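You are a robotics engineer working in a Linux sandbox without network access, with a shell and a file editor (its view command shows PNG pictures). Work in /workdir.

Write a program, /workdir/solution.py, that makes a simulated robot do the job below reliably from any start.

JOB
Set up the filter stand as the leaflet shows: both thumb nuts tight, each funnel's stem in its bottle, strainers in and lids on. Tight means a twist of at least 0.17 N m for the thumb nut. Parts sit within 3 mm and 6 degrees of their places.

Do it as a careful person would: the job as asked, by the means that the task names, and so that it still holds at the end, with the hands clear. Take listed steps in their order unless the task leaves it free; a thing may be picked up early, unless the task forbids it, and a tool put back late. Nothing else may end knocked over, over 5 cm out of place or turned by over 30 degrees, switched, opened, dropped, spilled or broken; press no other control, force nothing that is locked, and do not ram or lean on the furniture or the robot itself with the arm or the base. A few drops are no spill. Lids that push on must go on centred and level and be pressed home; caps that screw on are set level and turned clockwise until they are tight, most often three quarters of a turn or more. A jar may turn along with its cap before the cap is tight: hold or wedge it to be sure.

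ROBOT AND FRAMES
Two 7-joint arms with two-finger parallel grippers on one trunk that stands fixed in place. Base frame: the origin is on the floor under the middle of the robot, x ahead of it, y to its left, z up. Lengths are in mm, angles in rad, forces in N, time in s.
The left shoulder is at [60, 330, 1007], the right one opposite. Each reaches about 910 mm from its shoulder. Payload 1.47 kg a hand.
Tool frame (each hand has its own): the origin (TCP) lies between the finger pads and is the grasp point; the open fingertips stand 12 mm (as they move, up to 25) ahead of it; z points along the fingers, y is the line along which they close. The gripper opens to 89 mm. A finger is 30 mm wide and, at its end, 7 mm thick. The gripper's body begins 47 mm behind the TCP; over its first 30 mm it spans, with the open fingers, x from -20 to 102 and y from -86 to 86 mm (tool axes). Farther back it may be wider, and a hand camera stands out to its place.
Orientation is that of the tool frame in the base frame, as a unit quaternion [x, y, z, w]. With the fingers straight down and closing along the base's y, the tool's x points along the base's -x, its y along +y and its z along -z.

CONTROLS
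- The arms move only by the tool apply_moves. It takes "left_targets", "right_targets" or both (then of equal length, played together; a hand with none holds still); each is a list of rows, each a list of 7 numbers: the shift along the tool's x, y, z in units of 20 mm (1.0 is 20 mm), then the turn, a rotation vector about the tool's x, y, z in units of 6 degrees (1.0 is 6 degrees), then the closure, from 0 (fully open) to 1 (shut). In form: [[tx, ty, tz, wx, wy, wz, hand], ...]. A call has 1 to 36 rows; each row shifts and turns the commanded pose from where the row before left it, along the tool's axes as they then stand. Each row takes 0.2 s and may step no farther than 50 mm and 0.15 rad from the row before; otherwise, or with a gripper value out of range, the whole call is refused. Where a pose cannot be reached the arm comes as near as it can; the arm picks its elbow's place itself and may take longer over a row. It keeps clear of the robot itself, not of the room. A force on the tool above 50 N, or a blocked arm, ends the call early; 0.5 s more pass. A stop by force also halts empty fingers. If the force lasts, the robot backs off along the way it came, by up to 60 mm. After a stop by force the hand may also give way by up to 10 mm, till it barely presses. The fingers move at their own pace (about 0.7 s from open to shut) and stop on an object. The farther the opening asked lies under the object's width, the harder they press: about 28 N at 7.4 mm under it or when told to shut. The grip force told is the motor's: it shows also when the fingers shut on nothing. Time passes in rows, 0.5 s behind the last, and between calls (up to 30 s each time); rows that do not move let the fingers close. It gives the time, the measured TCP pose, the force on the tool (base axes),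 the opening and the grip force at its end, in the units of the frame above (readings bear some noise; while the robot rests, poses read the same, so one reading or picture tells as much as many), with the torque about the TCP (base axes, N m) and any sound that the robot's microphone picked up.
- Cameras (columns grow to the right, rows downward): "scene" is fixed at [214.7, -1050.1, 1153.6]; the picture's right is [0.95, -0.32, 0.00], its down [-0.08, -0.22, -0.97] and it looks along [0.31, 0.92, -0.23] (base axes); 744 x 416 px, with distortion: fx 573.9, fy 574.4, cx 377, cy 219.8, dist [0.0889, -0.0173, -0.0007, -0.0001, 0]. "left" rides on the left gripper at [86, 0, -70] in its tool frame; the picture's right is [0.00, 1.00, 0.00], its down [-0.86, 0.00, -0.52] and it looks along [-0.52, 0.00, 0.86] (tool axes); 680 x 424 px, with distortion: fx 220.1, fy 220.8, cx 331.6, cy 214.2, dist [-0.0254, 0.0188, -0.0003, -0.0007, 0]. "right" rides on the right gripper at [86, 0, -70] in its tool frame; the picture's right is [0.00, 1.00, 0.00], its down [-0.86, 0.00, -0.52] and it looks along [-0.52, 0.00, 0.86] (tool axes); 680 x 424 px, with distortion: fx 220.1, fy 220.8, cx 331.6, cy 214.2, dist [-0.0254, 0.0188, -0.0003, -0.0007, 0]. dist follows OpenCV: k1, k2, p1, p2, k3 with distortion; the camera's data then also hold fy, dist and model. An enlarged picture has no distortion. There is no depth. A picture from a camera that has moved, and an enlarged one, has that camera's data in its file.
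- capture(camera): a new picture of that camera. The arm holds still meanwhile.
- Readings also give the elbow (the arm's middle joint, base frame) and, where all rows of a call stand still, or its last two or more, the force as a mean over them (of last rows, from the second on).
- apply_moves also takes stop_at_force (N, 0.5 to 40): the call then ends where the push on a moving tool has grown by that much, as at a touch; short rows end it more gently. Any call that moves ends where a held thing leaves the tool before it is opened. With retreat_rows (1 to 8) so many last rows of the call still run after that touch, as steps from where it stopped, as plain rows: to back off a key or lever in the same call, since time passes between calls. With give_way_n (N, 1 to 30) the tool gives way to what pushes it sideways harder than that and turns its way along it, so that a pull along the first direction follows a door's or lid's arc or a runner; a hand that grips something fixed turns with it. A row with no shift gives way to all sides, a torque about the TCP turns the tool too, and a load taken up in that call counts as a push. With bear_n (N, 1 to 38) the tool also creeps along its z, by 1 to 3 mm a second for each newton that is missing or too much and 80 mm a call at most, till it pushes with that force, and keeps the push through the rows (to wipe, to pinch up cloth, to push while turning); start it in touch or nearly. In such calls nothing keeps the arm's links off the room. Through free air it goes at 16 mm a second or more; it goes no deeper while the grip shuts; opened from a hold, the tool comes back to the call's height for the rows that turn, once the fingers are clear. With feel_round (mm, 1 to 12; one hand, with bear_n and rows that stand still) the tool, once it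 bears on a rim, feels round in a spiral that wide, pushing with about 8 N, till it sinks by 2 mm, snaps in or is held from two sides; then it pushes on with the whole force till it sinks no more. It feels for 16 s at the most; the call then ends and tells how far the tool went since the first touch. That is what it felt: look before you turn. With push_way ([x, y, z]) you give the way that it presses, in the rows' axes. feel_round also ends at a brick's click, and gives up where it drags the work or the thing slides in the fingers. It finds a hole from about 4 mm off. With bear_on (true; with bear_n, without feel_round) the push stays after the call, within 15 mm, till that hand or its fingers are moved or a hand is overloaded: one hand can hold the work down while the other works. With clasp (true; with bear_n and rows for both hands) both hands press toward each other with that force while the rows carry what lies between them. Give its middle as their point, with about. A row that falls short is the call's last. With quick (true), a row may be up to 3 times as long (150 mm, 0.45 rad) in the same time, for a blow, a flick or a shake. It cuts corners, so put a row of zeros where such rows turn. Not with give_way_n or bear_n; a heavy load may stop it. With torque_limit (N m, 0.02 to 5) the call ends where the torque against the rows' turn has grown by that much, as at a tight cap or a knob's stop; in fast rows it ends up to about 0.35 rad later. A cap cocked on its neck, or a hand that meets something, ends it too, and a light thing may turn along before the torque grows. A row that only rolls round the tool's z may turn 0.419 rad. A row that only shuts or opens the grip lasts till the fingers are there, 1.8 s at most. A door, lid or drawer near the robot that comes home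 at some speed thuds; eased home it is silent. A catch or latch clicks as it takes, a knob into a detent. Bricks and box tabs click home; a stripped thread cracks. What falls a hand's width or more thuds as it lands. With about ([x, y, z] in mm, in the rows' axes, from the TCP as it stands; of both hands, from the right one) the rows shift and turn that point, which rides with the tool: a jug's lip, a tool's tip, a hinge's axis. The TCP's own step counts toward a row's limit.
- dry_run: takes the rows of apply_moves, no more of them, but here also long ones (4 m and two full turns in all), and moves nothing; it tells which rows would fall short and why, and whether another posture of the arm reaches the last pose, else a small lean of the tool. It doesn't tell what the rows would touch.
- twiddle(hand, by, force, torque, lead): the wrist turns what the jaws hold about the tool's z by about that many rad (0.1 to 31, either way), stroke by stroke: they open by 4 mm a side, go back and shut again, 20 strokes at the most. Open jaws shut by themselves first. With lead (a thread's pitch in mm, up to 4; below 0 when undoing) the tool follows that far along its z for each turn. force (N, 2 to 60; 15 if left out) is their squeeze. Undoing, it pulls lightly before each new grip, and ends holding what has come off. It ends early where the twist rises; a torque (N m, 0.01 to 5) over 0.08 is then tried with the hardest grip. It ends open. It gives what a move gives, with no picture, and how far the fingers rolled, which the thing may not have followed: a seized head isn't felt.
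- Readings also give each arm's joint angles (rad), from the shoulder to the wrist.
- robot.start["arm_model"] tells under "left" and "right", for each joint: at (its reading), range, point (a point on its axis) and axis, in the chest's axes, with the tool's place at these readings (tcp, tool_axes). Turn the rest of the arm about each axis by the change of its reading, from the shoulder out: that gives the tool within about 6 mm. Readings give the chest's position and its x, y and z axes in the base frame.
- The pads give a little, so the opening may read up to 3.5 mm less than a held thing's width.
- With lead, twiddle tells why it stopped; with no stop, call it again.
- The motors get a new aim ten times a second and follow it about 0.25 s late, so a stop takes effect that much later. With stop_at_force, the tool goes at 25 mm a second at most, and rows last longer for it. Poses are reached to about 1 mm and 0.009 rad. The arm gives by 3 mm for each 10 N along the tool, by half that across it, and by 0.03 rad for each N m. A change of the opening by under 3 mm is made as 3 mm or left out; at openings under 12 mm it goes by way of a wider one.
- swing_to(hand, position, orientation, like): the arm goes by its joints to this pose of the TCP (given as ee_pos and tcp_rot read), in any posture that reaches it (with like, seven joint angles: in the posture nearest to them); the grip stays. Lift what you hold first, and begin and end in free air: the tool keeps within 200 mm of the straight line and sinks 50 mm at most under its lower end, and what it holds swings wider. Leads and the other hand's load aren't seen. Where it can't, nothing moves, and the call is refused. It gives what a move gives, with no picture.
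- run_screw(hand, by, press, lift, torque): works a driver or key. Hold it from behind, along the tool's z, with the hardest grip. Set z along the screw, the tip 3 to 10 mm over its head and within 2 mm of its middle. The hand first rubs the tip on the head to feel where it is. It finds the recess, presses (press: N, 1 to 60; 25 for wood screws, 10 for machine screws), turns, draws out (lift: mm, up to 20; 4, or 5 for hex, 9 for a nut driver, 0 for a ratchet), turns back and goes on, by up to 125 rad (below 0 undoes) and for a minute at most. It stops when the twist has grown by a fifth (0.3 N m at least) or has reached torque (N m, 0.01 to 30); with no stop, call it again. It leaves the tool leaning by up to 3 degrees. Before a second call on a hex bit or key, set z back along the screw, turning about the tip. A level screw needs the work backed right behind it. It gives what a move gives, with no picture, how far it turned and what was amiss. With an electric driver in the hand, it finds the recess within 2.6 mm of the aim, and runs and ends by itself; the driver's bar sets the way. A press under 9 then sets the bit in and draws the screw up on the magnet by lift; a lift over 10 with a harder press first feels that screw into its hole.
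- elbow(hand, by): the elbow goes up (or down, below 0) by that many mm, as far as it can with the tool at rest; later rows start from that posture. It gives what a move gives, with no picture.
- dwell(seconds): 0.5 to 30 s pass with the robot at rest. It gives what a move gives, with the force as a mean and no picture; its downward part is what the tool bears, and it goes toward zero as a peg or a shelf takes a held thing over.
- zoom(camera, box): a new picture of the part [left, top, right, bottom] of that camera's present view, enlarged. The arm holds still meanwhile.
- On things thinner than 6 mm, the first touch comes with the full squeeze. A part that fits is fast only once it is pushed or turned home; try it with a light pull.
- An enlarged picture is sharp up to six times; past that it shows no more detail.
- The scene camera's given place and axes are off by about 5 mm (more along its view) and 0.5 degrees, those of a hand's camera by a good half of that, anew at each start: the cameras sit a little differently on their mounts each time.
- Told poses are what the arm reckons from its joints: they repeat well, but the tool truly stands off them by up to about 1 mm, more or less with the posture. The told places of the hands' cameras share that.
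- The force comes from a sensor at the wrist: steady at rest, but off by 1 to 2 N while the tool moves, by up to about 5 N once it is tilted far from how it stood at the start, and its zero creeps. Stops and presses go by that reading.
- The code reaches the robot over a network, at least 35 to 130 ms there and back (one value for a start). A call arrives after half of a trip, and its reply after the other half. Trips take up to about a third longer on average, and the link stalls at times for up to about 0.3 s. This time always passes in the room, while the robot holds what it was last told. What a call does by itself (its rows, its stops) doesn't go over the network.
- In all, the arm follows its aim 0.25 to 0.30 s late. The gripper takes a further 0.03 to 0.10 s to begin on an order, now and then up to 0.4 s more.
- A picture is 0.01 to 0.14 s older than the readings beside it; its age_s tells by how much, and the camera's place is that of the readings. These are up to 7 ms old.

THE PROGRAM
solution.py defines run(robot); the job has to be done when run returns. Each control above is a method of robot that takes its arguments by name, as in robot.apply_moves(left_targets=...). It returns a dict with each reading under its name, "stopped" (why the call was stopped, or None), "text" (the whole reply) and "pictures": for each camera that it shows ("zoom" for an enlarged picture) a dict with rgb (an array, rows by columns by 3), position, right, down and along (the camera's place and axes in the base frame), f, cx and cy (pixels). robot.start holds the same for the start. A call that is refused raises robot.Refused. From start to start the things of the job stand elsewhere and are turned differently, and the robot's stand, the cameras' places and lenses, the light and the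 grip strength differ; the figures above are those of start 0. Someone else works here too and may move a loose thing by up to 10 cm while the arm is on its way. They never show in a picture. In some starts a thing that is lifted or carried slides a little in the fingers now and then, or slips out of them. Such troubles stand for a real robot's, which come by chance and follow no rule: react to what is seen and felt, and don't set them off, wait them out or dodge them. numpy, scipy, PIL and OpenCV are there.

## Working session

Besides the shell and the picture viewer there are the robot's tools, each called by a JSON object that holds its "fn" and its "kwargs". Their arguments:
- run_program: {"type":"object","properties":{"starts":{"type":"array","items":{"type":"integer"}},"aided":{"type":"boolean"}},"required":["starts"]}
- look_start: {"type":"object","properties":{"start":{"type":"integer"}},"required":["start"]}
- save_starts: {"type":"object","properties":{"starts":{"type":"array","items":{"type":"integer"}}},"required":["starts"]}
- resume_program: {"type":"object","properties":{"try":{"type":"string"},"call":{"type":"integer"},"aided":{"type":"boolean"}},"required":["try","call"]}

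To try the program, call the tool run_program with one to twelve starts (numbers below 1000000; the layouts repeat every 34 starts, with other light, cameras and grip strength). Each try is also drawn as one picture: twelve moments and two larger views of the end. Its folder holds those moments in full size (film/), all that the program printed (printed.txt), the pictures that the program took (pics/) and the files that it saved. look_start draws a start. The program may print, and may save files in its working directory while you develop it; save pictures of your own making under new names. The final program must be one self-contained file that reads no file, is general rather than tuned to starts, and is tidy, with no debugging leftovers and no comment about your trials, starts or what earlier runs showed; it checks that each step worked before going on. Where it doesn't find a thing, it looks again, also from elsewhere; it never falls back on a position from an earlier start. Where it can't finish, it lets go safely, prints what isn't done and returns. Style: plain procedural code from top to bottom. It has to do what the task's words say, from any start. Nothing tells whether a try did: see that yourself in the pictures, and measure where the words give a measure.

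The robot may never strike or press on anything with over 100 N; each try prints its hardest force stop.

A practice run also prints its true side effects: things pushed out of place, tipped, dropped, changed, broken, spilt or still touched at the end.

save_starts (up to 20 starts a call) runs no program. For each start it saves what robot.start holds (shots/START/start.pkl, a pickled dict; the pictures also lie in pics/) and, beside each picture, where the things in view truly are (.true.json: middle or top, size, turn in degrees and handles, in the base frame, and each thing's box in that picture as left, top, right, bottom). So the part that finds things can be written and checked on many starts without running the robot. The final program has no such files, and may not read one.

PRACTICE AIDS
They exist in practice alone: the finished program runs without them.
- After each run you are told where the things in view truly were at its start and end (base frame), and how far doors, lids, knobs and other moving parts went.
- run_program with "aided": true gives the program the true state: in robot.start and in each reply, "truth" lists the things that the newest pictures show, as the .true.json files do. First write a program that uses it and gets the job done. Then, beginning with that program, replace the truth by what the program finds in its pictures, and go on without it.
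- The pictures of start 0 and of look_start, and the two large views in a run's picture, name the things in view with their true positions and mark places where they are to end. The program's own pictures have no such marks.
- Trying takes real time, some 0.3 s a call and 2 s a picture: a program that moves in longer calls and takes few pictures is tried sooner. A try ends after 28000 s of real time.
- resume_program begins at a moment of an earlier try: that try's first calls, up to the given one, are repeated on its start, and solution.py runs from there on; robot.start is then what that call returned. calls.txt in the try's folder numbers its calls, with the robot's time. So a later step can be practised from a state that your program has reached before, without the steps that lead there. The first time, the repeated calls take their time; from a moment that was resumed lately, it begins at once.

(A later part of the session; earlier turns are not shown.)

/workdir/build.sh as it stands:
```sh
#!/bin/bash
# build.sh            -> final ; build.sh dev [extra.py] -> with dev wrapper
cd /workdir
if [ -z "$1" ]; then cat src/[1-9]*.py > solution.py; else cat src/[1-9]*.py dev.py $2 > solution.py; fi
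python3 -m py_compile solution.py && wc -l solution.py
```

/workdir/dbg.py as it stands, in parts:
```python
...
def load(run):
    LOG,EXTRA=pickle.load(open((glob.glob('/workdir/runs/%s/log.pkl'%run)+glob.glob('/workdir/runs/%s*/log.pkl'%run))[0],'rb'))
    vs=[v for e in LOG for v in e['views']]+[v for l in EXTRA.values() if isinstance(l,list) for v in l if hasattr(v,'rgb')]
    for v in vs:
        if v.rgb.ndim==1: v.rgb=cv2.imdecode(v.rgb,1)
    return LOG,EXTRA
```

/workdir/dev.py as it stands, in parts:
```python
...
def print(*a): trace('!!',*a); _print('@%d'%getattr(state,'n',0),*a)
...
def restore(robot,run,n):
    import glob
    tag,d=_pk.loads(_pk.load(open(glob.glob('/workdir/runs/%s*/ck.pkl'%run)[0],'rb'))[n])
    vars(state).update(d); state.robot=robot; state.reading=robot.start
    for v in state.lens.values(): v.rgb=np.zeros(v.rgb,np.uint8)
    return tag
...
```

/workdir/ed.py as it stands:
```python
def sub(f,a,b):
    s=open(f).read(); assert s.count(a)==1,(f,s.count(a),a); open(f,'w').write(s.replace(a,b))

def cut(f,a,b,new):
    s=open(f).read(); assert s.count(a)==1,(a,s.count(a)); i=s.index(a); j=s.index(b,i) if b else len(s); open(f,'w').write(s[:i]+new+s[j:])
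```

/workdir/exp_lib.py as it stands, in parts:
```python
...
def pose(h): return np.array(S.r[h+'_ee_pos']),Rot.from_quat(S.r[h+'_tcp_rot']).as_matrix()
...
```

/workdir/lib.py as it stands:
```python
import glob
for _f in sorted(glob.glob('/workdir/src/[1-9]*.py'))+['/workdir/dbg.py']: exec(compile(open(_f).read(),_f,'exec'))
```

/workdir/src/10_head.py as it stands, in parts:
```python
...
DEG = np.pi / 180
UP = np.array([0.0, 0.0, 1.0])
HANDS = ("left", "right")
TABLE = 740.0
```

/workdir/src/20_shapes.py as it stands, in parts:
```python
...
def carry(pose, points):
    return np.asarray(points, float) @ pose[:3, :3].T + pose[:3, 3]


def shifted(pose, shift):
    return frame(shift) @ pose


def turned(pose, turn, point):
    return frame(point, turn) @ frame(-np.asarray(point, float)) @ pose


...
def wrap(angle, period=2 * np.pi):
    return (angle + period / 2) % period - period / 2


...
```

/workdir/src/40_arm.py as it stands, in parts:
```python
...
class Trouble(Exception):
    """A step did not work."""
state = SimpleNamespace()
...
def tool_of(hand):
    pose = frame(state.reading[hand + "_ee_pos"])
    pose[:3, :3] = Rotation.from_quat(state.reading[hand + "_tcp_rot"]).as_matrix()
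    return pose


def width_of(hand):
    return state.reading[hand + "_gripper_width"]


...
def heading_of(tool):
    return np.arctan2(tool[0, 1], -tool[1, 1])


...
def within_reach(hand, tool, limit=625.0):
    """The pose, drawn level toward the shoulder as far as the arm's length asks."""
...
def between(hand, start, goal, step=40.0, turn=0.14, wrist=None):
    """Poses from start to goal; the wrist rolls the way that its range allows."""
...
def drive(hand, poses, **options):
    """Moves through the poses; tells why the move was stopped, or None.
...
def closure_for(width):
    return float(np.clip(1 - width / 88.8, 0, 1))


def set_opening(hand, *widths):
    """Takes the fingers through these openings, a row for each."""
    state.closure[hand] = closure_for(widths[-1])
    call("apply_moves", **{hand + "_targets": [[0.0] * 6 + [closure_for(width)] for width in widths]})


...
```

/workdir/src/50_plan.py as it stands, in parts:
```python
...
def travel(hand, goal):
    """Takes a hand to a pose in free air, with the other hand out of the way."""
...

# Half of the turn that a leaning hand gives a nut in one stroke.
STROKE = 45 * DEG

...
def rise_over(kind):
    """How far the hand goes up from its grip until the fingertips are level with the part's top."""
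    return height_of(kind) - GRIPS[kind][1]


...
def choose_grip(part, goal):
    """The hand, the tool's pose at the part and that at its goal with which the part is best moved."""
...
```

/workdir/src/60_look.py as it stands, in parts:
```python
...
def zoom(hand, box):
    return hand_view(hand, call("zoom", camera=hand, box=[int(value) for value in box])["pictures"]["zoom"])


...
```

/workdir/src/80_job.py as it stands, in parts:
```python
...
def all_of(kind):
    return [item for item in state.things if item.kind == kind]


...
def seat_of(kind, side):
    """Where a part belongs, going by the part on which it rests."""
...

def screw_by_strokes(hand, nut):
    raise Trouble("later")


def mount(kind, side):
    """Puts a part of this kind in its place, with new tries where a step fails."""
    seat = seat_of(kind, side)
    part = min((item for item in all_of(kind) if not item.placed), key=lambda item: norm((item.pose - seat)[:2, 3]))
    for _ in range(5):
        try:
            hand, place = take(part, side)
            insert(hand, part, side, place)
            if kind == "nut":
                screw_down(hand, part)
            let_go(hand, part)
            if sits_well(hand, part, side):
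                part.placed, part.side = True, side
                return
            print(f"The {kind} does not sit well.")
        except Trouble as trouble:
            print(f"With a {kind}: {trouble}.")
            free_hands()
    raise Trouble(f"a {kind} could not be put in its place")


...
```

View /workdir/v/a.png

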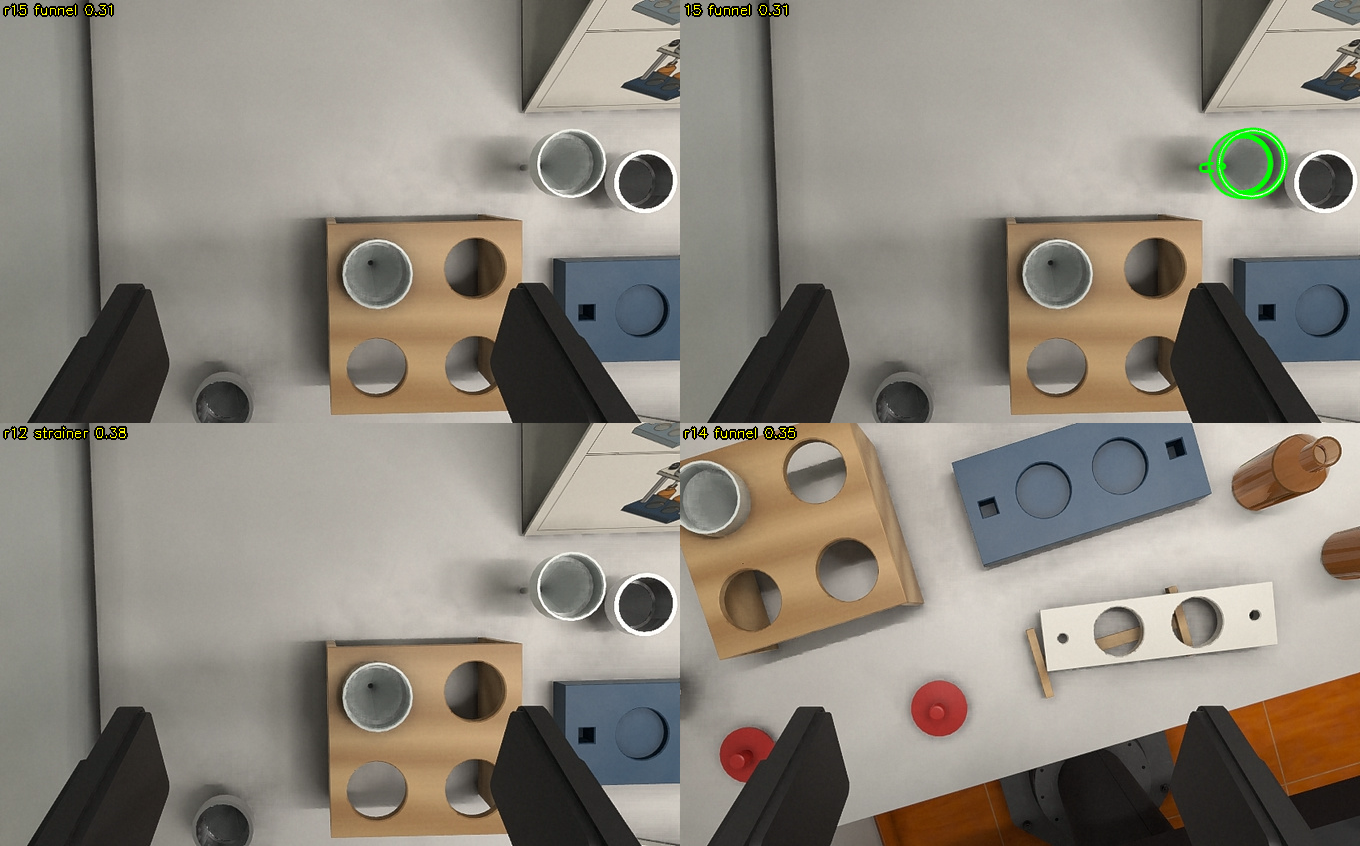

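```bash
cd /workdir && ls runs/009_start23/ runs/009_start23/film; python3 - <<'E'
import cv2,glob,numpy as np
fs=sorted(glob.glob('/workdir/runs/009_start23/film/*'))
ims=[]
for f in fs:
    im=cv2.imread(f); 
    h,w=im.shape[:2]; s=w/744
    c=im[int(170*s):int(330*s),int(330*s):int(540*s)]
    c=cv2.resize(c,(420,320),interpolation=cv2.INTER_CUBIC); cv2.putText(c,f.split('/')[-1],(3,14),0,0.5,(0,0,255),1); ims.append(c)
ims=ims[:12]
cv2.imwrite('/workdir/v/a.png',np.vstack([np.hstack(ims[i:i+4]) for i in (0,4,8)]))
E
```

```text
runs/009_start23/:
calls.txt
ck.pkl
film
film.png
log.pkl
pics
printed.txt
solution.py
trace.txt

runs/009_start23/film:
00_0s.png
01_23s.png
02_39s.png
03_67s.png
04_94s.png
05_114s.png
06_144s.png
07_171s.png
08_214s.png
09_394s.png
10_556s.png
11_662s.png
```

View /workdir/v/a.png

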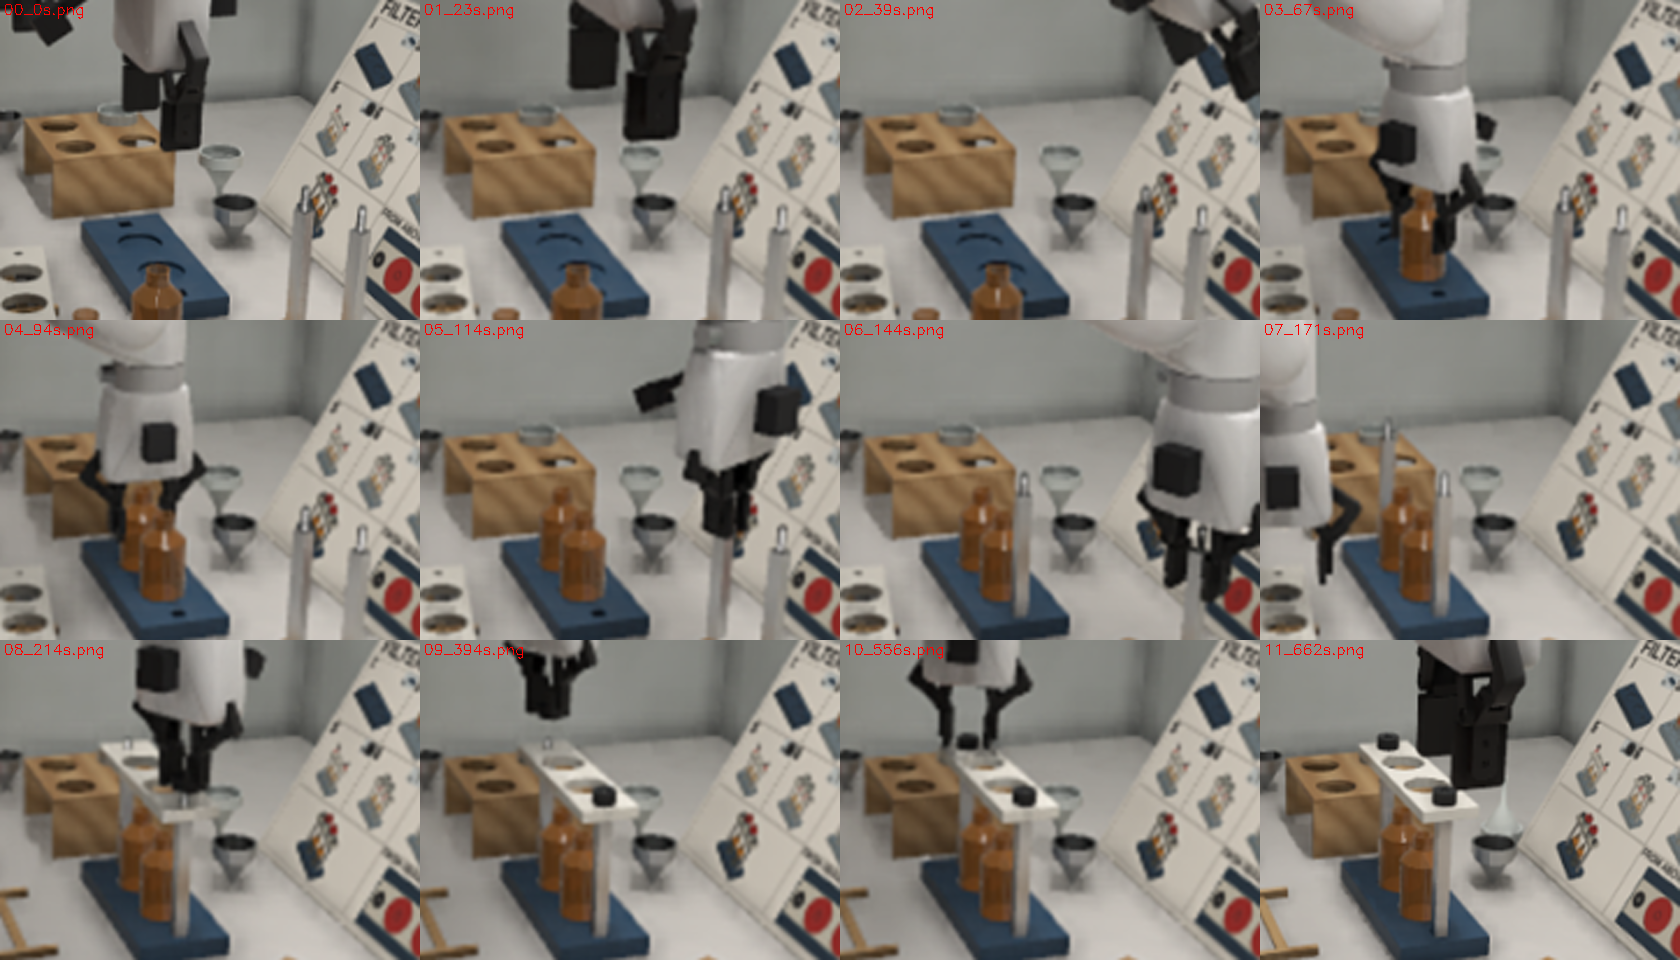

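```bash
cd /workdir && cat > x1.py <<'E'

def run(robot):
    print(restore(robot,'009',184))
    global glide
    def glide(hand,poses,**o):
        for i in range(0,len(poses),2):
            drive(hand,poses[i:i+2])
            r=robot.zoom(camera='scene',box=[330,150,560,330])
            _print(hand,state.reading['time'],state.reading[hand+'_ee_pos'],[(t['centre'],t['tilt'],t['yaw']) for t in r['truth'] if t['name']=='plastic funnel' and t['centre'][1]<250] if isinstance(r['truth'],list) else r['truth'])
    part=[p for p in all_of('funnel') if p.pose[2,3]<745][0]
    choice,pick,place=choose_grip(part,seat_of('funnel',-1))
    state.closure['left']=closure_for(70)
    travel('left',within_reach('left', shifted(pick, (rise_over('funnel') + 25) * UP), 633))
    for i in range(3):
        robot.dwell(seconds=1); r=robot.zoom(camera='scene',box=[330,150,560,330]); _print([(t['centre'],t['tilt'],t['yaw']) for t in r['truth'] if t['name']=='plastic funnel'])
E
./build.sh dev x1.py
```

```text
1400 solution.py
```

{"fn": "resume_program", "kwargs": {"try": "009_start23", "call": 184, "aided": true}}

```text
start 23: the program ran to its end; ended at 591 s after 42 calls; force stops 0; side effects: none; picture: runs/010_start23/film.png
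truly, at the start (base frame, mm): filter stand base middle [552.0, -13.0, 752.0], turned -89.0 degrees; funnel bridge middle [403.0, -43.0, 755.0], turned -100.0 degrees; square post middle [629.0, -211.0, 831.0], turned -62.0 degrees; catch bottle middle [415.0, -240.0, 786.0], turned 20.0 degrees; plastic funnel middle [604.0, 279.0, 791.0], turned -90.0 degrees; cone strainer middle [480.0, 410.0, 765.0], turned 40.0 degrees; strainer lid middle [396.0, 364.0, 754.0], turned -94.0 degrees; square post middle [657.0, -264.0, 831.0], turned -62.0 degrees; catch bottle middle [503.0, -175.0, 786.0], turned -93.0 degrees; plastic funnel middle [687.0, 125.0, 781.0], turned 3.0 degrees; cone strainer middle [672.0, 43.0, 765.0], turned 57.0 degrees; strainer lid middle [386.0, 175.0, 754.0], turned -174.0 degrees; thumb nut middle [588.0, -232.0, 772.0], turned -62.0 degrees; thumb nut middle [615.0, -286.0, 772.0], turned -62.0 degrees; funnel rack middle [564.0, 238.0, 779.0], turned -90.0 degrees; post block middle [624.0, -247.0, 756.0], turned -62.0 degrees
truly, at the end (base frame, mm): filter stand base middle [552.0, -13.0, 752.0], turned -89.0 degrees; funnel bridge middle [553.0, -12.0, 899.0], turned -89.0 degrees; square post middle [553.0, -101.0, 831.0], turned -91.0 degrees; catch bottle middle [553.0, 24.0, 804.0], turned 50.0 degrees; plastic funnel middle [604.0, 279.0, 791.0], turned -90.0 degrees; cone strainer middle [480.0, 410.0, 765.0], turned 40.0 degrees; strainer lid middle [396.0, 364.0, 754.0], turned -94.0 degrees; square post middle [551.0, 75.0, 831.0], turned -1.0 degrees; catch bottle middle [553.0, -48.0, 804.0], turned -152.0 degrees; plastic funnel middle [737.0, 169.0, 781.0], turned -99.0 degrees; cone strainer middle [672.0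, 43.0, 765.0], turned 57.0 degrees; strainer lid middle [386.0, 175.0, 754.0], turned -174.0 degrees; thumb nut middle [553.0, -100.0, 911.0], turned -48.0 degrees; thumb nut middle [551.0, 75.0, 911.0], turned -43.0 degrees; funnel rack middle [564.0, 238.0, 779.0], turned -90.0 degrees; filter stand leaflet middle [839.0, -81.0, 873.0], turned -89.0 degrees
@184 ('mount', 'funnel', -1)
right 562.5 [537.4, 19.7, 983.2] [([687.0, 125.0, 781.0], 0, 3.0)]
right 563.9 [525.0, -34.8, 996.4] [([687.0, 125.0, 781.0], 0, 3.0)]
right 565.1 [511.7, -89.1, 1009.3] [([687.0, 125.0, 781.0], 0, 3.0)]
right 566.3 [498.0, -143.0, 1022.3] [([687.0, 125.0, 781.0], 0, 3.0)]
right 567.6 [485.4, -197.8, 1034.9] [([687.0, 125.0, 781.0], 0, 3.0)]
right 568.8 [472.8, -251.8, 1048.5] [([687.0, 125.0, 781.0], 0, 3.0)]
right 570.0 [459.1, -306.3, 1061.2] [([687.0, 125.0, 781.0], 0, 3.0)]
right 571.3 [446.2, -360.6, 1074.5] [([687.0, 125.0, 781.0], 0, 3.0)]
right 572.5 [433.2, -416.1, 1087.0] [([687.0, 125.0, 781.0], 0, 3.0)]
right 573.7 [420.2, -469.4, 1100.5] [([687.0, 125.0, 781.0], 0, 3.0)]
left 577.6 [470.3, 273.2, 1066.3] [([687.0, 125.0, 781.0], 0, 3.0)]
left 578.8 [509.9, 246.8, 1032.2] [([687.0, 125.0, 781.0], 0, 3.0)]
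left 580.0 [549.0, 219.9, 998.7] [([687.0, 125.0, 781.0], 0, 3.0)]
left 581.2 [589.2, 194.1, 963.7] [([687.0, 125.0, 781.0], 0, 3.0)]
left 582.5 [628.5, 167.3, 930.2] [([687.0, 125.0, 781.0], 0, 3.0)]
left 583.7 [667.6, 140.5, 896.0] [([726.0, 160.0, 792.0], 170, -99.0)]
left 585.1 [687.6, 127.7, 869.3] [([737.0, 169.0, 781.0], 180, -99.0)]
[([604.0, 279.0, 791.0], 0, -90.0), ([737.0, 169.0, 781.0], 180, -99.0)]
[([604.0, 279.0, 791.0], 0, -90.0), ([737.0, 169.0, 781.0], 180, -99.0)]
[([604.0, 279.0, 791.0], 0, -90.0), ([737.0, 169.0, 781.0], 180, -99.0)]
```

```bash
cd /workdir
python3 - <<'E'
from ed import *
cut('src/80_job.py','def screw_by_strokes','def mount','''def round_stud(start, axis, angle, step, sink=0.0):
    """Poses that turn the tool about an upright axis, in steps of at most that size."""
    count = int(np.ceil(abs(angle) / step))
    return [shifted(turned(start, t * angle * UP, axis), -t * sink * UP) for t in np.arange(1, count + 1) / count]


def screw_by_strokes(hand, nut):
    """Screws a nut down with a leaning hand, which swings about the stud: lightly held until it is snug."""
    width, start = width_of(hand), tool_of(hand)
    axis, sink = carry(start @ nut.in_hand, (0, 0, 6)), PITCH * STROKE / np.pi
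    lowest = start[2, 3] - (axis[2] - 6 - TABLE - 164.5) + 1
    light = width - 2.2
    for count in range(40):
        poses = round_stud(start, axis, -2 * STROKE, 0.14, sink)
        stopped = drive(hand, poses + poses[-1:], torque_limit=0.07)
        set_opening(hand, width + 9, width + 9)
        start = shifted(start, -min(sink, start[2, 3] - lowest) * UP)
        glide(hand, between(hand, state.aim[hand], start)[:0] + round_stud(state.aim[hand], axis, wrap(heading_of(start) - heading_of(state.aim[hand])), 0.14) + [start])
        if stopped and count:
            break
        set_opening(hand, light, light)
    else:
        raise Trouble("the nut does not come down on the bridge")
    set_opening(hand, width + 3, *[width - 9] * 3)
    for i in range(60):
        drive(hand, round_stud(state.aim[hand], axis, -0.03, 0.015) )
        if abs(state.reading[hand + "_torque"][2]) > 0.25:
            break


''')
sub('src/50_plan.py','# Half of the turn that a leaning hand gives a nut in one stroke.\nSTROKE = 45 * DEG','# The thread\'s pitch, and half of the turn that a leaning hand gives a nut in one stroke.\nPITCH, STROKE = 1.25, 45 * DEG')
E
./build.sh dev
```

```text
1411 solution.py
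```

{"fn": "run_program", "kwargs": {"starts": [1,39]}}

```text
start 1: the program ran to its end; ended at 70 s after 57 calls; force stops 0; side effects: none; picture: runs/011_start1/film.png
truly, at the start (base frame, mm): filter stand base middle [679.0, -57.0, 752.0], turned 168.0 degrees; funnel bridge middle [497.0, -161.0, 751.0], turned -91.0 degrees; square post middle [702.0, -169.0, 831.0], turned -91.0 degrees; catch bottle middle [488.0, -319.0, 786.0], turned -25.0 degrees; plastic funnel middle [605.0, 73.0, 781.0], turned 176.0 degrees; cone strainer middle [635.0, 427.0, 765.0], turned -166.0 degrees; strainer lid middle [546.0, 393.0, 754.0], turned 101.0 degrees; square post middle [701.0, -229.0, 831.0], turned -91.0 degrees; catch bottle middle [781.0, -276.0, 786.0], turned -78.0 degrees; plastic funnel middle [472.0, 248.0, 781.0], turned -26.0 degrees; cone strainer middle [736.0, 91.0, 765.0], turned -172.0 degrees; strainer lid middle [465.0, 139.0, 754.0], turned -90.0 degrees; thumb nut middle [655.0, -168.0, 772.0], turned -91.0 degrees; thumb nut middle [654.0, -228.0, 772.0], turned -91.0 degrees; bridge rest middle [500.0, 0.0, 745.0], turned -90.0 degrees; funnel rack middle [660.0, 250.0, 779.0], turned -90.0 degrees
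truly, at the end (base frame, mm): filter stand base middle [679.0, -57.0, 752.0], turned 168.0 degrees; funnel bridge middle [497.0, -161.0, 751.0], turned -91.0 degrees; square post middle [702.0, -169.0, 831.0], turned -91.0 degrees; catch bottle middle [488.0, -319.0, 786.0], turned -25.0 degrees; plastic funnel middle [605.0, 73.0, 781.0], turned 176.0 degrees; cone strainer middle [635.0, 427.0, 765.0], turned -166.0 degrees; strainer lid middle [546.0, 393.0, 754.0], turned 101.0 degrees; square post middle [701.0, -229.0, 831.0], turned -91.0 degrees; catch bottle middle [781.0, -276.0, 786.0], turned -78.0 degrees; plastic funnel middle [472.0, 248.0, 781.0], turned -26.0 degrees; cone strainer middle [736.0, 91.0, 765.0], turned -172.0 degrees; strainer lid middle [465.0, 139.0, 754.0], turned -90.0 degrees; thumb nut middle [655.0, -168.0, 772.0], turned -91.0 degrees; thumb nut middle [654.0, -228.0, 772.0], turned -91.0 degrees; tube connector middle [470.0, -463.0, 746.0], turned 180.0 degrees; tube connector middle [507.0, -441.0, 746.0], turned 180.0 degrees
@53 Stopped: the left hand met something: stopped in row 6 (left hand): the arm was blocked (forearm on something outside); the commanded pose is now the measured one. Not done: bottle, bottle, post, post, bridge, nut, nut, funnel, funnel, strainer, strainer, lid, lid.

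start 39: the program ran to its end; ended at 78 s after 62 calls; force stops 0; side effects: none; picture: runs/011_start39/film.png
truly, at the start (base frame, mm): filter stand base middle [570.0, -34.0, 752.0], turned -79.0 degrees; funnel bridge middle [436.0, -5.0, 756.0], turned -81.0 degrees; square post middle [678.0, -227.0, 831.0], turned -82.0 degrees; catch bottle middle [516.0, -211.0, 786.0], turned -46.0 degrees; plastic funnel middle [711.0, 12.0, 781.0], turned -16.0 degrees; cone strainer middle [768.0, 288.0, 765.0], turned 162.0 degrees; strainer lid middle [418.0, 331.0, 754.0], turned -177.0 degrees; square post middle [687.0, -287.0, 831.0], turned -82.0 degrees; catch bottle middle [430.0, -195.0, 786.0], turned -42.0 degrees; plastic funnel middle [474.0, 207.0, 781.0], turned 23.0 degrees; cone strainer middle [715.0, 125.0, 765.0], turned 83.0 degrees; strainer lid middle [632.0, 388.0, 754.0], turned -108.0 degrees; thumb nut middle [632.0, -233.0, 772.0], turned -82.0 degrees; thumb nut middle [640.0, -293.0, 772.0], turned -82.0 degrees; funnel rack middle [610.0, 250.0, 779.0], turned -90.0 degrees; bridge rest middle [436.0, -5.0, 745.0], turned -81.0 degrees
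truly, at the end (base frame, mm): filter stand base middle [570.0, -34.0, 752.0], turned -79.0 degrees; funnel bridge middle [436.0, -5.0, 756.0], turned -81.0 degrees; square post middle [678.0, -227.0, 831.0], turned -82.0 degrees; catch bottle middle [516.0, -211.0, 786.0], turned -46.0 degrees; plastic funnel middle [711.0, 12.0, 781.0], turned -16.0 degrees; cone strainer middle [768.0, 288.0, 765.0], turned 162.0 degrees; strainer lid middle [418.0, 331.0, 754.0], turned -177.0 degrees; square post middle [687.0, -287.0, 831.0], turned -82.0 degrees; catch bottle middle [430.0, -195.0, 786.0], turned -42.0 degrees; plastic funnel middle [474.0, 207.0, 781.0], turned 23.0 degrees; cone strainer middle [715.0, 125.0, 765.0], turned 83.0 degrees; strainer lid middle [632.0, 388.0, 754.0], turned -108.0 degrees; thumb nut middle [632.0, -233.0, 772.0], turned -82.0 degrees; thumb nut middle [640.0, -293.0, 772.0], turned -82.0 degrees; tube connector middle [420.0, -463.0, 746.0], turned 180.0 degrees; tube connector middle [457.0, -441.0, 746.0], turned 180.0 degrees
@58 Stopped: the left hand met something: stopped in row 6 (left hand): the arm was blocked (forearm on something outside); the commanded pose is now the measured one. Not done: bottle, bottle, post, post, bridge, nut, nut, funnel, funnel, strainer, strainer, lid, lid.
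```

```bash
cd /workdir && for r in 011_start1 011_start39; do cut -c1-190 runs/$r/trace.txt | sed 's/ T \[[^]]*\]//' | grep -v 'find\(_posts\)\? \(base\|rack\|bridge\|lid\|bottle\|strainer\)' | awk '!/^   #/ || /travel l|swivel l/'; done
```

```text
   #5 10s swivel l 0 [436.7, 153.2, 1026.4] F [0.3, 0.4, -0.1] w 88.9 0.0 Ey 328 J [ 2.09  0.02  1.26 -2.72] 
   #6 15s travel l 22 [419.9, 100.2, 1060.6] F [-0.2, 0.2, -0.5] w 88.9 0.1 Ey 291 J [2.42 0.34 0.8  0.04] 
  fit0 @8 calibrate fingers [ 417.21  103.38 1067.59] r[169.14 -24.69  41.72] d [-1.4  2.3  7.3] s 0.87 n 89
   #11 18s travel l 9 [630.5, 120.1, 1061.0] F [-0.5, 0.2, -0.6] w 88.9 0.0 Ey 321 J [ 1.84 -0.27  0.74  0.36] 
   #14 21s travel l 8 [629.5, 319.5, 1060.5] F [-0.1, 0.1, -0.4] w 88.9 0.0 Ey 321 J [ 2.    0.03  0.69 -0.01] 
   #17 23s travel l 8 [419.3, 320.0, 1059.8] F [-0.2, -0.1, -0.3] w 88.9 0.0 Ey 239 J [ 2.6  0.4  0.9 -0.3] 
   #20 25s travel l 5 [429.9, 300.4, 1100.1] F [0.0, -0.1, 0.0] w 88.9 0.0 Ey 272 J [ 2.01  0.18  1.5  -0.1 ] 
  fit1 @25 calibrate fingers [ 416.38 -128.13 1055.  ] r[-170.15  -21.52  -42.43] d [-1.6  2.  -4.7] s 0.82 n 91
  fit14 @30 find funnel [602.67  73.76 740.  ] r[0. 0. 0.] d [-0.3 -0.2  0. ] s 0.32 n 2274
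  fit15 @10 find funnel [470.72 248.18 740.  ] r[0. 0. 0.] d [-0.3  0.2  0. ] s 0.30 n 2376
  fit16 @10 find funnel [470.52 250.21 750.  ] r[0. 0. 0.] d [-0.5  0.7  0. ] s 0.29 n 2400
  fit17 @30 find funnel [598.83  74.27 750.  ] r[0. 0. 0.] d [-2.7  1.8  0. ] s 0.22 n 2256
  fit18 @16 find funnel [697.33 213.87 740.  ] r[0. 0. 0.] d [1.3 3.4 0. ] s 0.16 n 2247
  fit19 @13 find funnel [700.48 287.88 740.  ] r[0. 0. 0.] d [ 3.  -0.6  0. ] s 0.16 n 2436
  fit20 @32 find nut [ 652.23 -167.31  766.  ] r[0. 0. 0.] d [-0.3  0.2  0. ] s 0.64 n 534
  fit21 @35 find nut [ 650.71 -227.46  766.  ] r[0. 0. 0.] d [-0.3  0.   0. ] s 0.57 n 537
  fit22 @30 find nut [ 650.45 -224.99  740.  ] r[0. 0. 0.] d [-2.1  2.5  0. ] s 0.22 n 546
  fit23 @35 find_posts post [ 603.76 -224.26  746.  ] r[ 0.    0.   88.55] d [0.  1.9 0. ] s 0.04 n 1842
  fit24 @35 find_posts post [ 604.06 -168.18  746.  ] r[ 0.    0.   88.55] d [-1.2 -2.   0. ] s 0.03 n 1836
  fit25 @33 find_posts post [ 699.33 -168.81  746.  ] r[ -0.    -0.   -91.45] d [ 0.1 -0.2  0. ] s 0.31 n 1848
  fit26 @30 find_posts post [ 698.16 -228.6   746.  ] r[ -0.    -0.   -91.45] d [ 0.5 -0.   0. ] s 0.28 n 1845
   #38 48s travel l 10 [469.4, 59.8, 1060.6] F [-0.3, 0.3, -0.6] w 88.9 0.0 Ey 256 J [2.24 0.36 0.76 0.05] 
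   #41 50s swivel l 0 [469.5, 59.9, 1060.3] F [-0.4, 0.3, -0.3] w 88.9 0.1 Ey 316 J [ 2.25 -0.02  0.71  0.32] 
   #42 51s swivel l 0 [469.6, 60.0, 1060.7] F [-0.1, 0.4, -0.5] w 88.9 0.1 Ey 358 J [ 2.25 -0.28  0.74  0.52] 
   #43 53s swivel l 0 [469.6, 60.0, 1061.0] F [-0.5, 0.3, -0.5] w 88.9 0.0 Ey 398 J [ 2.23 -0.55  0.82  0.71] 
   #44 55s swivel l 0 [469.3, 59.7, 1060.7] F [-0.4, 0.3, -0.4] w 88.9 0.1 Ey 212 J [ 2.22  0.59  0.84 -0.12] 
   #45 56s swivel l 0 [469.5, 59.7, 1060.8] F [-0.3, 0.2, -0.7] w 88.9 0.0 Ey 208 J [ 2.22  0.61  0.84 -0.13] 
   #46 59s travel l 9 [680.2, 80.4, 1059.9] F [-0.2, 0.2, -0.1] w 88.9 0.0 Ey 176 J [ 1.55  0.58  0.88 -0.13] 
   #49 61s travel l 8 [679.5, 280.0, 1059.1] F [0.1, 0.2, -0.6] w 88.9 0.1 Ey 229 J [ 1.77  0.55  0.82 -0.3 ] 
   #52 62s swivel l 0 [679.6, 279.9, 1058.6] F [-0.2, 0.3, -0.3] w 88.9 0.1 Ey 258 J [ 1.78  0.36  0.77 -0.18] 
   #53 64s travel l 8 [561.7, 280.0, 1060.2] F [-0.1, 0.8, -0.7] w 88.9 0.1 Ey 429 J [ 2.21 -0.57  0.77  0.46] ['the left forearm leant on something, up to 36 N', 'st
!! Stopped: the left hand met something: stopped in row 6 (left hand): the arm was blocked (forearm on something outside); the commanded pose is now the measured one. Not done: bottle, bottl
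   #54 65s swivel l 0 [562.2, 280.2, 1060.3] F [0.0, 0.1, -0.5] w 88.9 0.1 Ey 372 J [ 2.23 -0.27  0.69  0.25] ['the left forearm leant on something, up to 4 N']
   #55 67s swivel l 0 [561.8, 279.8, 1060.1] F [-0.4, 0.2, -0.4] w 88.9 0.1 Ey 331 J [ 2.24 -0.04  0.67  0.09] 
   #56 68s swivel l 0 [561.4, 279.8, 1059.9] F [-0.2, 0.0, -0.5] w 88.9 0.0 Ey 293 J [ 2.24  0.18  0.68 -0.08] 
   #57 70s travel l 6 [430.4, 300.1, 1101.1] F [-0.3, 0.0, 0.0] w 88.9 0.1 Ey 288 J [ 2.01  0.14  1.5  -0.05] 
   #5 10s swivel l 0 [423.3, 187.1, 1008.4] F [0.1, -0.3, -0.1] w 88.7 0.0 Ey 330 J [ 2.22  0.04  1.21 -2.81] 
   #6 15s travel l 22 [420.0, 99.8, 1060.5] F [0.8, 0.2, -0.4] w 88.7 0.0 Ey 267 J [ 2.41  0.45  0.84 -0.04] 
  fit0 @8 calibrate fingers [ 420.2   100.24 1062.03] r[169.43 -24.23  42.5 ] d [-0.5  2.1  1.8] s 0.87 n 91
   #11 17s swivel l 0 [420.0, 99.9, 1060.2] F [0.9, 0.6, -0.1] w 88.7 0.1 Ey 341 J [2.43 0.04 0.76 0.26] 
   #12 19s swivel l 0 [419.7, 100.0, 1060.5] F [1.0, 0.0, -0.4] w 88.7 0.2 Ey 403 J [ 2.42 -0.31  0.8   0.54] 
   #13 20s swivel l 0 [420.5, 100.2, 1061.1] F [0.8, 0.2, -0.5] w 88.7 0.1 Ey 444 J [ 2.4  -0.56  0.88  0.72] ['the left forearm leant on something, up to 13 N', 'stop
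   #14 23s swivel l 0 [419.8, 100.2, 1060.9] F [0.8, 0.2, -0.3] w 88.7 0.0 Ey 207 J [ 2.39  0.72  0.97 -0.25] 
   #15 24s swivel l 0 [420.1, 100.0, 1060.4] F [0.6, 0.3, -0.2] w 88.7 0.1 Ey 223 J [ 2.39  0.65  0.92 -0.19] 
   #16 27s travel l 9 [629.9, 120.4, 1060.7] F [0.6, 0.1, -0.1] w 88.7 0.1 Ey 230 J [ 1.84  0.32  0.75 -0.02] 
   #19 29s travel l 8 [629.3, 320.4, 1059.9] F [0.7, 0.0, -0.2] w 88.7 0.1 Ey 282 J [ 2.    0.27  0.7  -0.17] 
   #22 31s swivel l 0 [629.6, 320.6, 1060.2] F [0.6, -0.2, -0.4] w 88.7 0.1 Ey 311 J [ 2.01  0.09  0.69 -0.05] 
   #23 32s swivel l 0 [629.4, 320.1, 1059.8] F [0.6, -0.3, -0.1] w 88.7 0.1 Ey 323 J [ 2.01  0.03  0.68 -0.  ] 
   #24 34s travel l 8 [419.7, 321.0, 1059.8] F [0.9, 0.4, -1.0] w 88.7 0.0 Ey 191 J [ 2.58  0.59  0.98 -0.46] 
   #27 36s travel l 5 [429.9, 300.4, 1100.0] F [-0.3, -0.1, 0.2] w 88.7 0.1 Ey 234 J [ 2.    0.3   1.53 -0.21] 
  fit1 @32 calibrate fingers [ 419.41 -127.17 1058.51] r[-169.93  -21.69  -42.6 ] d [-1.3  3.6 -1.4] s 0.86 n 91
  fit15 @17 find funnel [711.35  12.49 740.  ] r[0. 0. 0.] d [0.3 1.5 0. ] s 0.27 n 2262
  fit16 @10 find funnel [474.56 206.26 740.  ] r[0. 0. 0.] d [0.6 0.3 0. ] s 0.30 n 2205
  fit17 @17 find funnel [710.09   9.47 750.  ] r[0. 0. 0.] d [ 2.1 -1.5  0. ] s 0.32 n 2253
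  fit18 @10 find funnel [474.22 209.27 750.  ] r[0. 0. 0.] d [0.2 1.8 0. ] s 0.28 n 2208
  fit19 @25 find funnel [652.95 209.4  740.  ] r[0. 0. 0.] d [3.5 0.4 0. ] s 0.13 n 2232
  fit20 @18 find funnel [647.83 288.12 740.  ] r[0. 0. 0.] d [-1.7  1.1  0. ] s 0.15 n 2304
  fit21 @37 find nut [ 641.62 -292.81  766.  ] r[0. 0. 0.] d [-0.4 -0.8  0. ] s 0.56 n 504
  fit22 @42 find nut [ 633.17 -233.35  766.  ] r[0. 0. 0.] d [0.2 0.1 0. ] s 0.55 n 531
  fit23 @37 find nut [ 647.06 -290.99  740.  ] r[0. 0. 0.] d [2.1 2.5 0. ] s 0.13 n 510
  fit24 @39 find nut [815.99 -44.3  766.  ] r[0. 0. 0.] d [-0.   0.2  0. ] s 0.14 n 504
  fit25 @10 find nut [344.97 262.86 766.  ] r[0. 0. 0.] d [-0.  -0.1  0. ] s 0.10 n 339
  fit26 @39 find nut [ 827.12 -172.67  766.  ] r[0. 0. 0.] d [-0.9  0.8  0. ] s 0.13 n 531
  fit27 @37 find_posts post [ 679.41 -227.14  746.  ] r[  0.     0.   -81.91] d [-0.3 -0.4  0. ] s 0.29 n 1851
  fit28 @37 find_posts post [ 687.84 -286.87  746.  ] r[  0.     0.   -81.91] d [-0.3 -0.7  0. ] s 0.36 n 912
  fit29 @33 find_posts post [ 598.27 -301.46  746.  ] r[ 0.    0.   98.09] d [ 3.2 -2.1  0. ] s 0.04 n 1767
  fit30 @33 find_posts post [ 587.47 -237.83  746.  ] r[ 0.    0.   98.09] d [0.8 2.2 0. ] s 0.06 n 1839
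   #45 58s swivel l 0 [430.3, 300.7, 1099.7] F [-0.7, -0.2, 0.1] w 88.7 0.0 Ey 261 J [ 2.01  0.22  1.51 -0.14] 
   #46 59s swivel l 0 [430.2, 300.9, 1099.7] F [0.0, 0.0, -0.2] w 88.7 0.0 Ey 245 J [ 2.01  0.26  1.52 -0.18] 
   #47 62s travel l 10 [469.5, 59.0, 1059.8] F [1.0, -0.2, -0.1] w 88.7 0.1 Ey 217 J [ 2.22  0.56  0.83 -0.09] 
   #50 63s swivel l 0 [469.9, 59.2, 1060.0] F [0.9, 0.4, -0.6] w 88.7 0.1 Ey 211 J [ 2.22  0.59  0.84 -0.11] 
   #51 66s travel l 9 [679.8, 80.0, 1060.0] F [0.8, 0.2, -0.6] w 88.7 0.0 Ey 173 J [ 1.54  0.59  0.9  -0.14] 
   #54 68s travel l 8 [679.3, 280.1, 1060.4] F [0.7, 0.4, 0.0] w 88.7 0.0 Ey 232 J [ 1.78  0.53  0.81 -0.3 ] 
   #57 70s swivel l 0 [679.4, 280.5, 1060.3] F [0.9, 0.0, -0.4] w 88.7 0.0 Ey 261 J [ 1.79  0.36  0.76 -0.19] 
   #58 72s travel l 8 [555.2, 274.4, 1058.4] F [0.4, 0.5, -0.8] w 88.7 0.0 Ey 423 J [ 2.23 -0.55  0.77  0.45] ['the left forearm leant on something, up to 60 N', 'sto
!! Stopped: the left hand met something: stopped in row 6 (left hand): the arm was blocked (forearm on something outside); the commanded pose is now the measured one. Not done: bottle, bottl
   #59 73s swivel l 0 [555.5, 273.9, 1058.6] F [0.7, 0.4, 0.3] w 88.7 0.2 Ey 368 J [ 2.25 -0.25  0.69  0.24] 
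   #60 75s swivel l 0 [555.5, 274.3, 1057.8] F [0.6, 0.1, -0.3] w 88.7 0.1 Ey 330 J [ 2.26 -0.04  0.67  0.08] 
   #61 76s swivel l 0 [555.7, 274.5, 1058.5] F [0.8, 0.1, -0.1] w 88.7 0.0 Ey 291 J [ 2.26  0.19  0.68 -0.08] 
   #62 78s travel l 6 [429.6, 299.6, 1100.3] F [-0.4, 0.2, -0.3] w 88.7 0.0 Ey 287 J [ 2.01  0.14  1.49 -0.05] 
```

View /workdir/runs/011_start39/film.png

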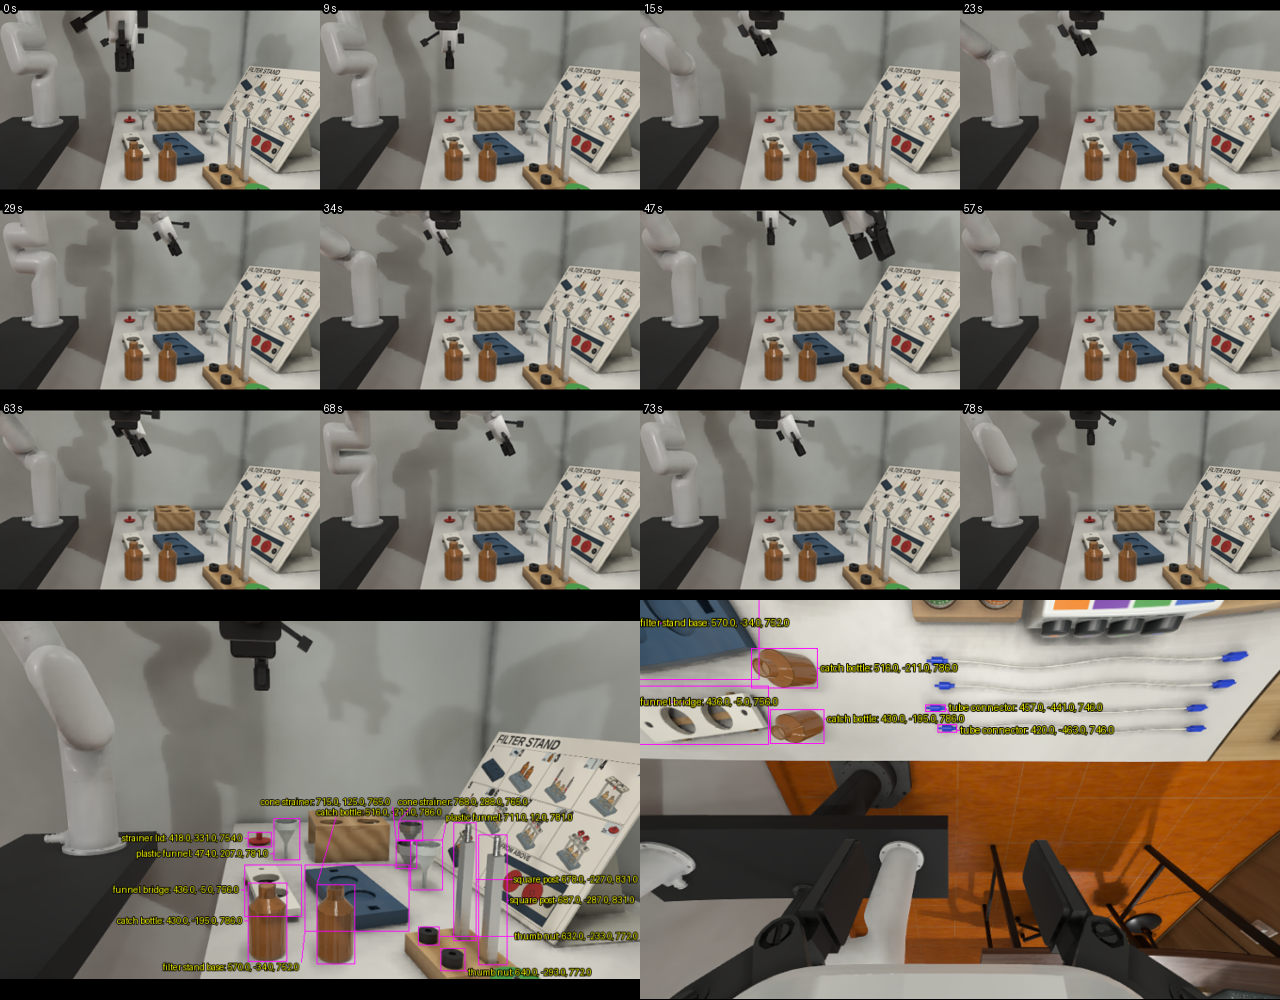

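```bash
cd /workdir && for r in 011_start1 011_start39; do grep 'find \(base\|rack\|bridge\|lid\|bottle\|strainer\)' runs/$r/trace.txt | cut -c1-120; done; sed -n '50,56p' runs/011_start1/calls.txt | cut -c1-400; python3 - <<'E'
from lib import *
st=pickle.load(open('shots/1/start.pkl','rb'))
for h in HANDS:
    for k,v in st['arm_model'][h].items(): print(h,k,np.round(v,2).tolist())
E
```

```text
  fit2 @26 find base [675.13 -57.04 740.  ] r[  0.     0.   168.36] d [0.7 1.5 0. ] s 0.37 n 5796
  fit3 @18 find rack [658.26 235.85 740.  ] r[ 0.    0.   89.94] d [4.3 8.1 0. ] s 0.13 n 5667
  fit4 @32 find rack [ 650.79 -465.98  740.  ] r[ 0.    0.   90.86] d [-3.2 -6.7  0. ] s 0.08 n 4803
  fit5 @36 find bridge [ 493.86 -160.2   745.34] r[ 2.17 -2.62 88.99] d [-0.4  0.5  0.3] s 0.57 n 5085
  fit6 @27 find bridge [ 489.25 -276.99  753.06] r[  7.53   8.46 -89.87] d [ 2.5  3.  10.6] s 0.16 n 4746
  fit7 @16 find lid [543.8  393.93 740.  ] r[0. 0. 0.] d [0.8 0.4 0. ] s 0.52 n 1044
  fit8 @18 find lid [463.79 139.54 740.  ] r[0. 0. 0.] d [ 0.3 -0.5  0. ] s 0.47 n 1008
  fit9 @27 find bottle [ 484.14 -318.8   740.  ] r[0. 0. 0.] d [-0.4  0.2  0. ] s 0.43 n 1257
  fit10 @29 find bottle [ 777.73 -275.98  740.  ] r[0. 0. 0.] d [0.7 1.  0. ] s 0.51 n 1647
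  fit11 @29 find strainer [733.26  91.49 740.  ] r[0. 0. 0.] d [-0.2 -0.5  0. ] s 0.36 n 2394
  fit12 @18 find strainer [633.75 427.18 740.  ] r[0. 0. 0.] d [ 0.8 -0.8  0. ] s 0.36 n 1545
  fit13 @10 find strainer [470.37 244.83 778.  ] r[0. 0. 0.] d [-0.6 -3.2  0. ] s 0.24 n 2400
  fit2 @37 find base [570.76 -34.24 740.  ] r[  0.     0.   101.52] d [ 0.6 -0.3  0. ] s 0.41 n 5925
  fit3 @9 find rack [610.61 233.39 740.  ] r[ 0.    0.   90.05] d [3.1 7.1 0. ] s 0.14 n 5502
  fit4 @33 find rack [ 652.26 -245.38  740.  ] r[ 0.    0.   95.64] d [16.   4.2  0. ] s 0.04 n 5514
  fit5 @33 find bridge [436.14  -5.56 750.93] r[ -1.2    0.84 -81.13] d [-0.4  0.7  0.9] s 0.53 n 4632
  fit6 @33 find bridge [436.15  -5.56 750.92] r[ -1.18   0.82 -81.13] d [ 0.4  0.7 10.9] s 0.53 n 4635
  fit7 @10 find lid [418.09 330.26 740.  ] r[0. 0. 0.] d [-0.4 -0.2  0. ] s 0.63 n 525
  fit8 @18 find lid [632.54 387.51 740.  ] r[0. 0. 0.] d [-0.5  0.   0. ] s 0.49 n 1068
  fit9 @9 find bottle [ 430.68 -195.16  740.  ] r[0. 0. 0.] d [-1.3 -0.7  0. ] s 0.44 n 1440
  fit10 @42 find bottle [ 517.11 -210.49  740.  ] r[0. 0. 0.] d [1.1 0.5 0. ] s 0.53 n 1674
  fit11 @40 find bottle [ 587.84 -494.54  740.  ] r[0. 0. 0.] d [-1.7 -3.   0. ] s 0.09 n 1470
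  fit12 @21 find strainer [715.2  123.34 740.  ] r[0. 0. 0.] d [-0.3 -0.2  0. ] s 0.50 n 2415
  fit13 @17 find strainer [768.24 287.77 740.  ] r[0. 0. 0.] d [0.2 0.8 0. ] s 0.42 n 2367
  fit14 @10 find strainer [472.93 209.82 778.  ] r[0. 0. 0.] d [-1.1  2.3  0. ] s 0.21 n 2370
50 61.2 s zoom
51 61.3 s zoom
52 62.4 s swing_to
53 64.0 s apply_moves
54 65.4 s swing_to
55 66.8 s swing_to
56 68.2 s swing_to
left at [0.7, -0.22, -0.23, 2.09, -0.05, 1.26, -2.66]
left range [[-3.05, 3.05], [-2.02, 2.06], [-3.05, 3.05], [-0.05, 3.16], [-3.05, 3.05], [-1.66, 3.11], [-3.05, 3.05]]
left point [[60.0, 330.0, 0.0], [60.0, 330.0, 0.0], [11.7, 370.4, 286.2], [57.8, 347.7, 297.1], [369.4, 188.7, 266.9], [369.4, 188.7, 266.9], [436.7, 153.4, 169.8]]
left axis [[0.0, 0.0, -1.0], [0.64, 0.77, 0.0], [0.16, -0.14, -0.98], [0.45, 0.89, -0.05], [-0.84, 0.44, 0.3], [0.46, 0.89, -0.0], [0.0, -0.0, 1.0]]Traceback (most recent call last):
  File "<stdin>", line 4, in <module>
    return _wrapfunc(a, 'round', decimals=decimals, out=out)
    return _wrapit(obj, method, *args, **kwds)
    result = getattr(arr, method)(*args, **kwds)
numpy._core._exceptions._UFuncOutputCastingError: Cannot cast ufunc 'multiply' output from dtype('float64') to dtype('bool') with casting rule 'same_kind'
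```

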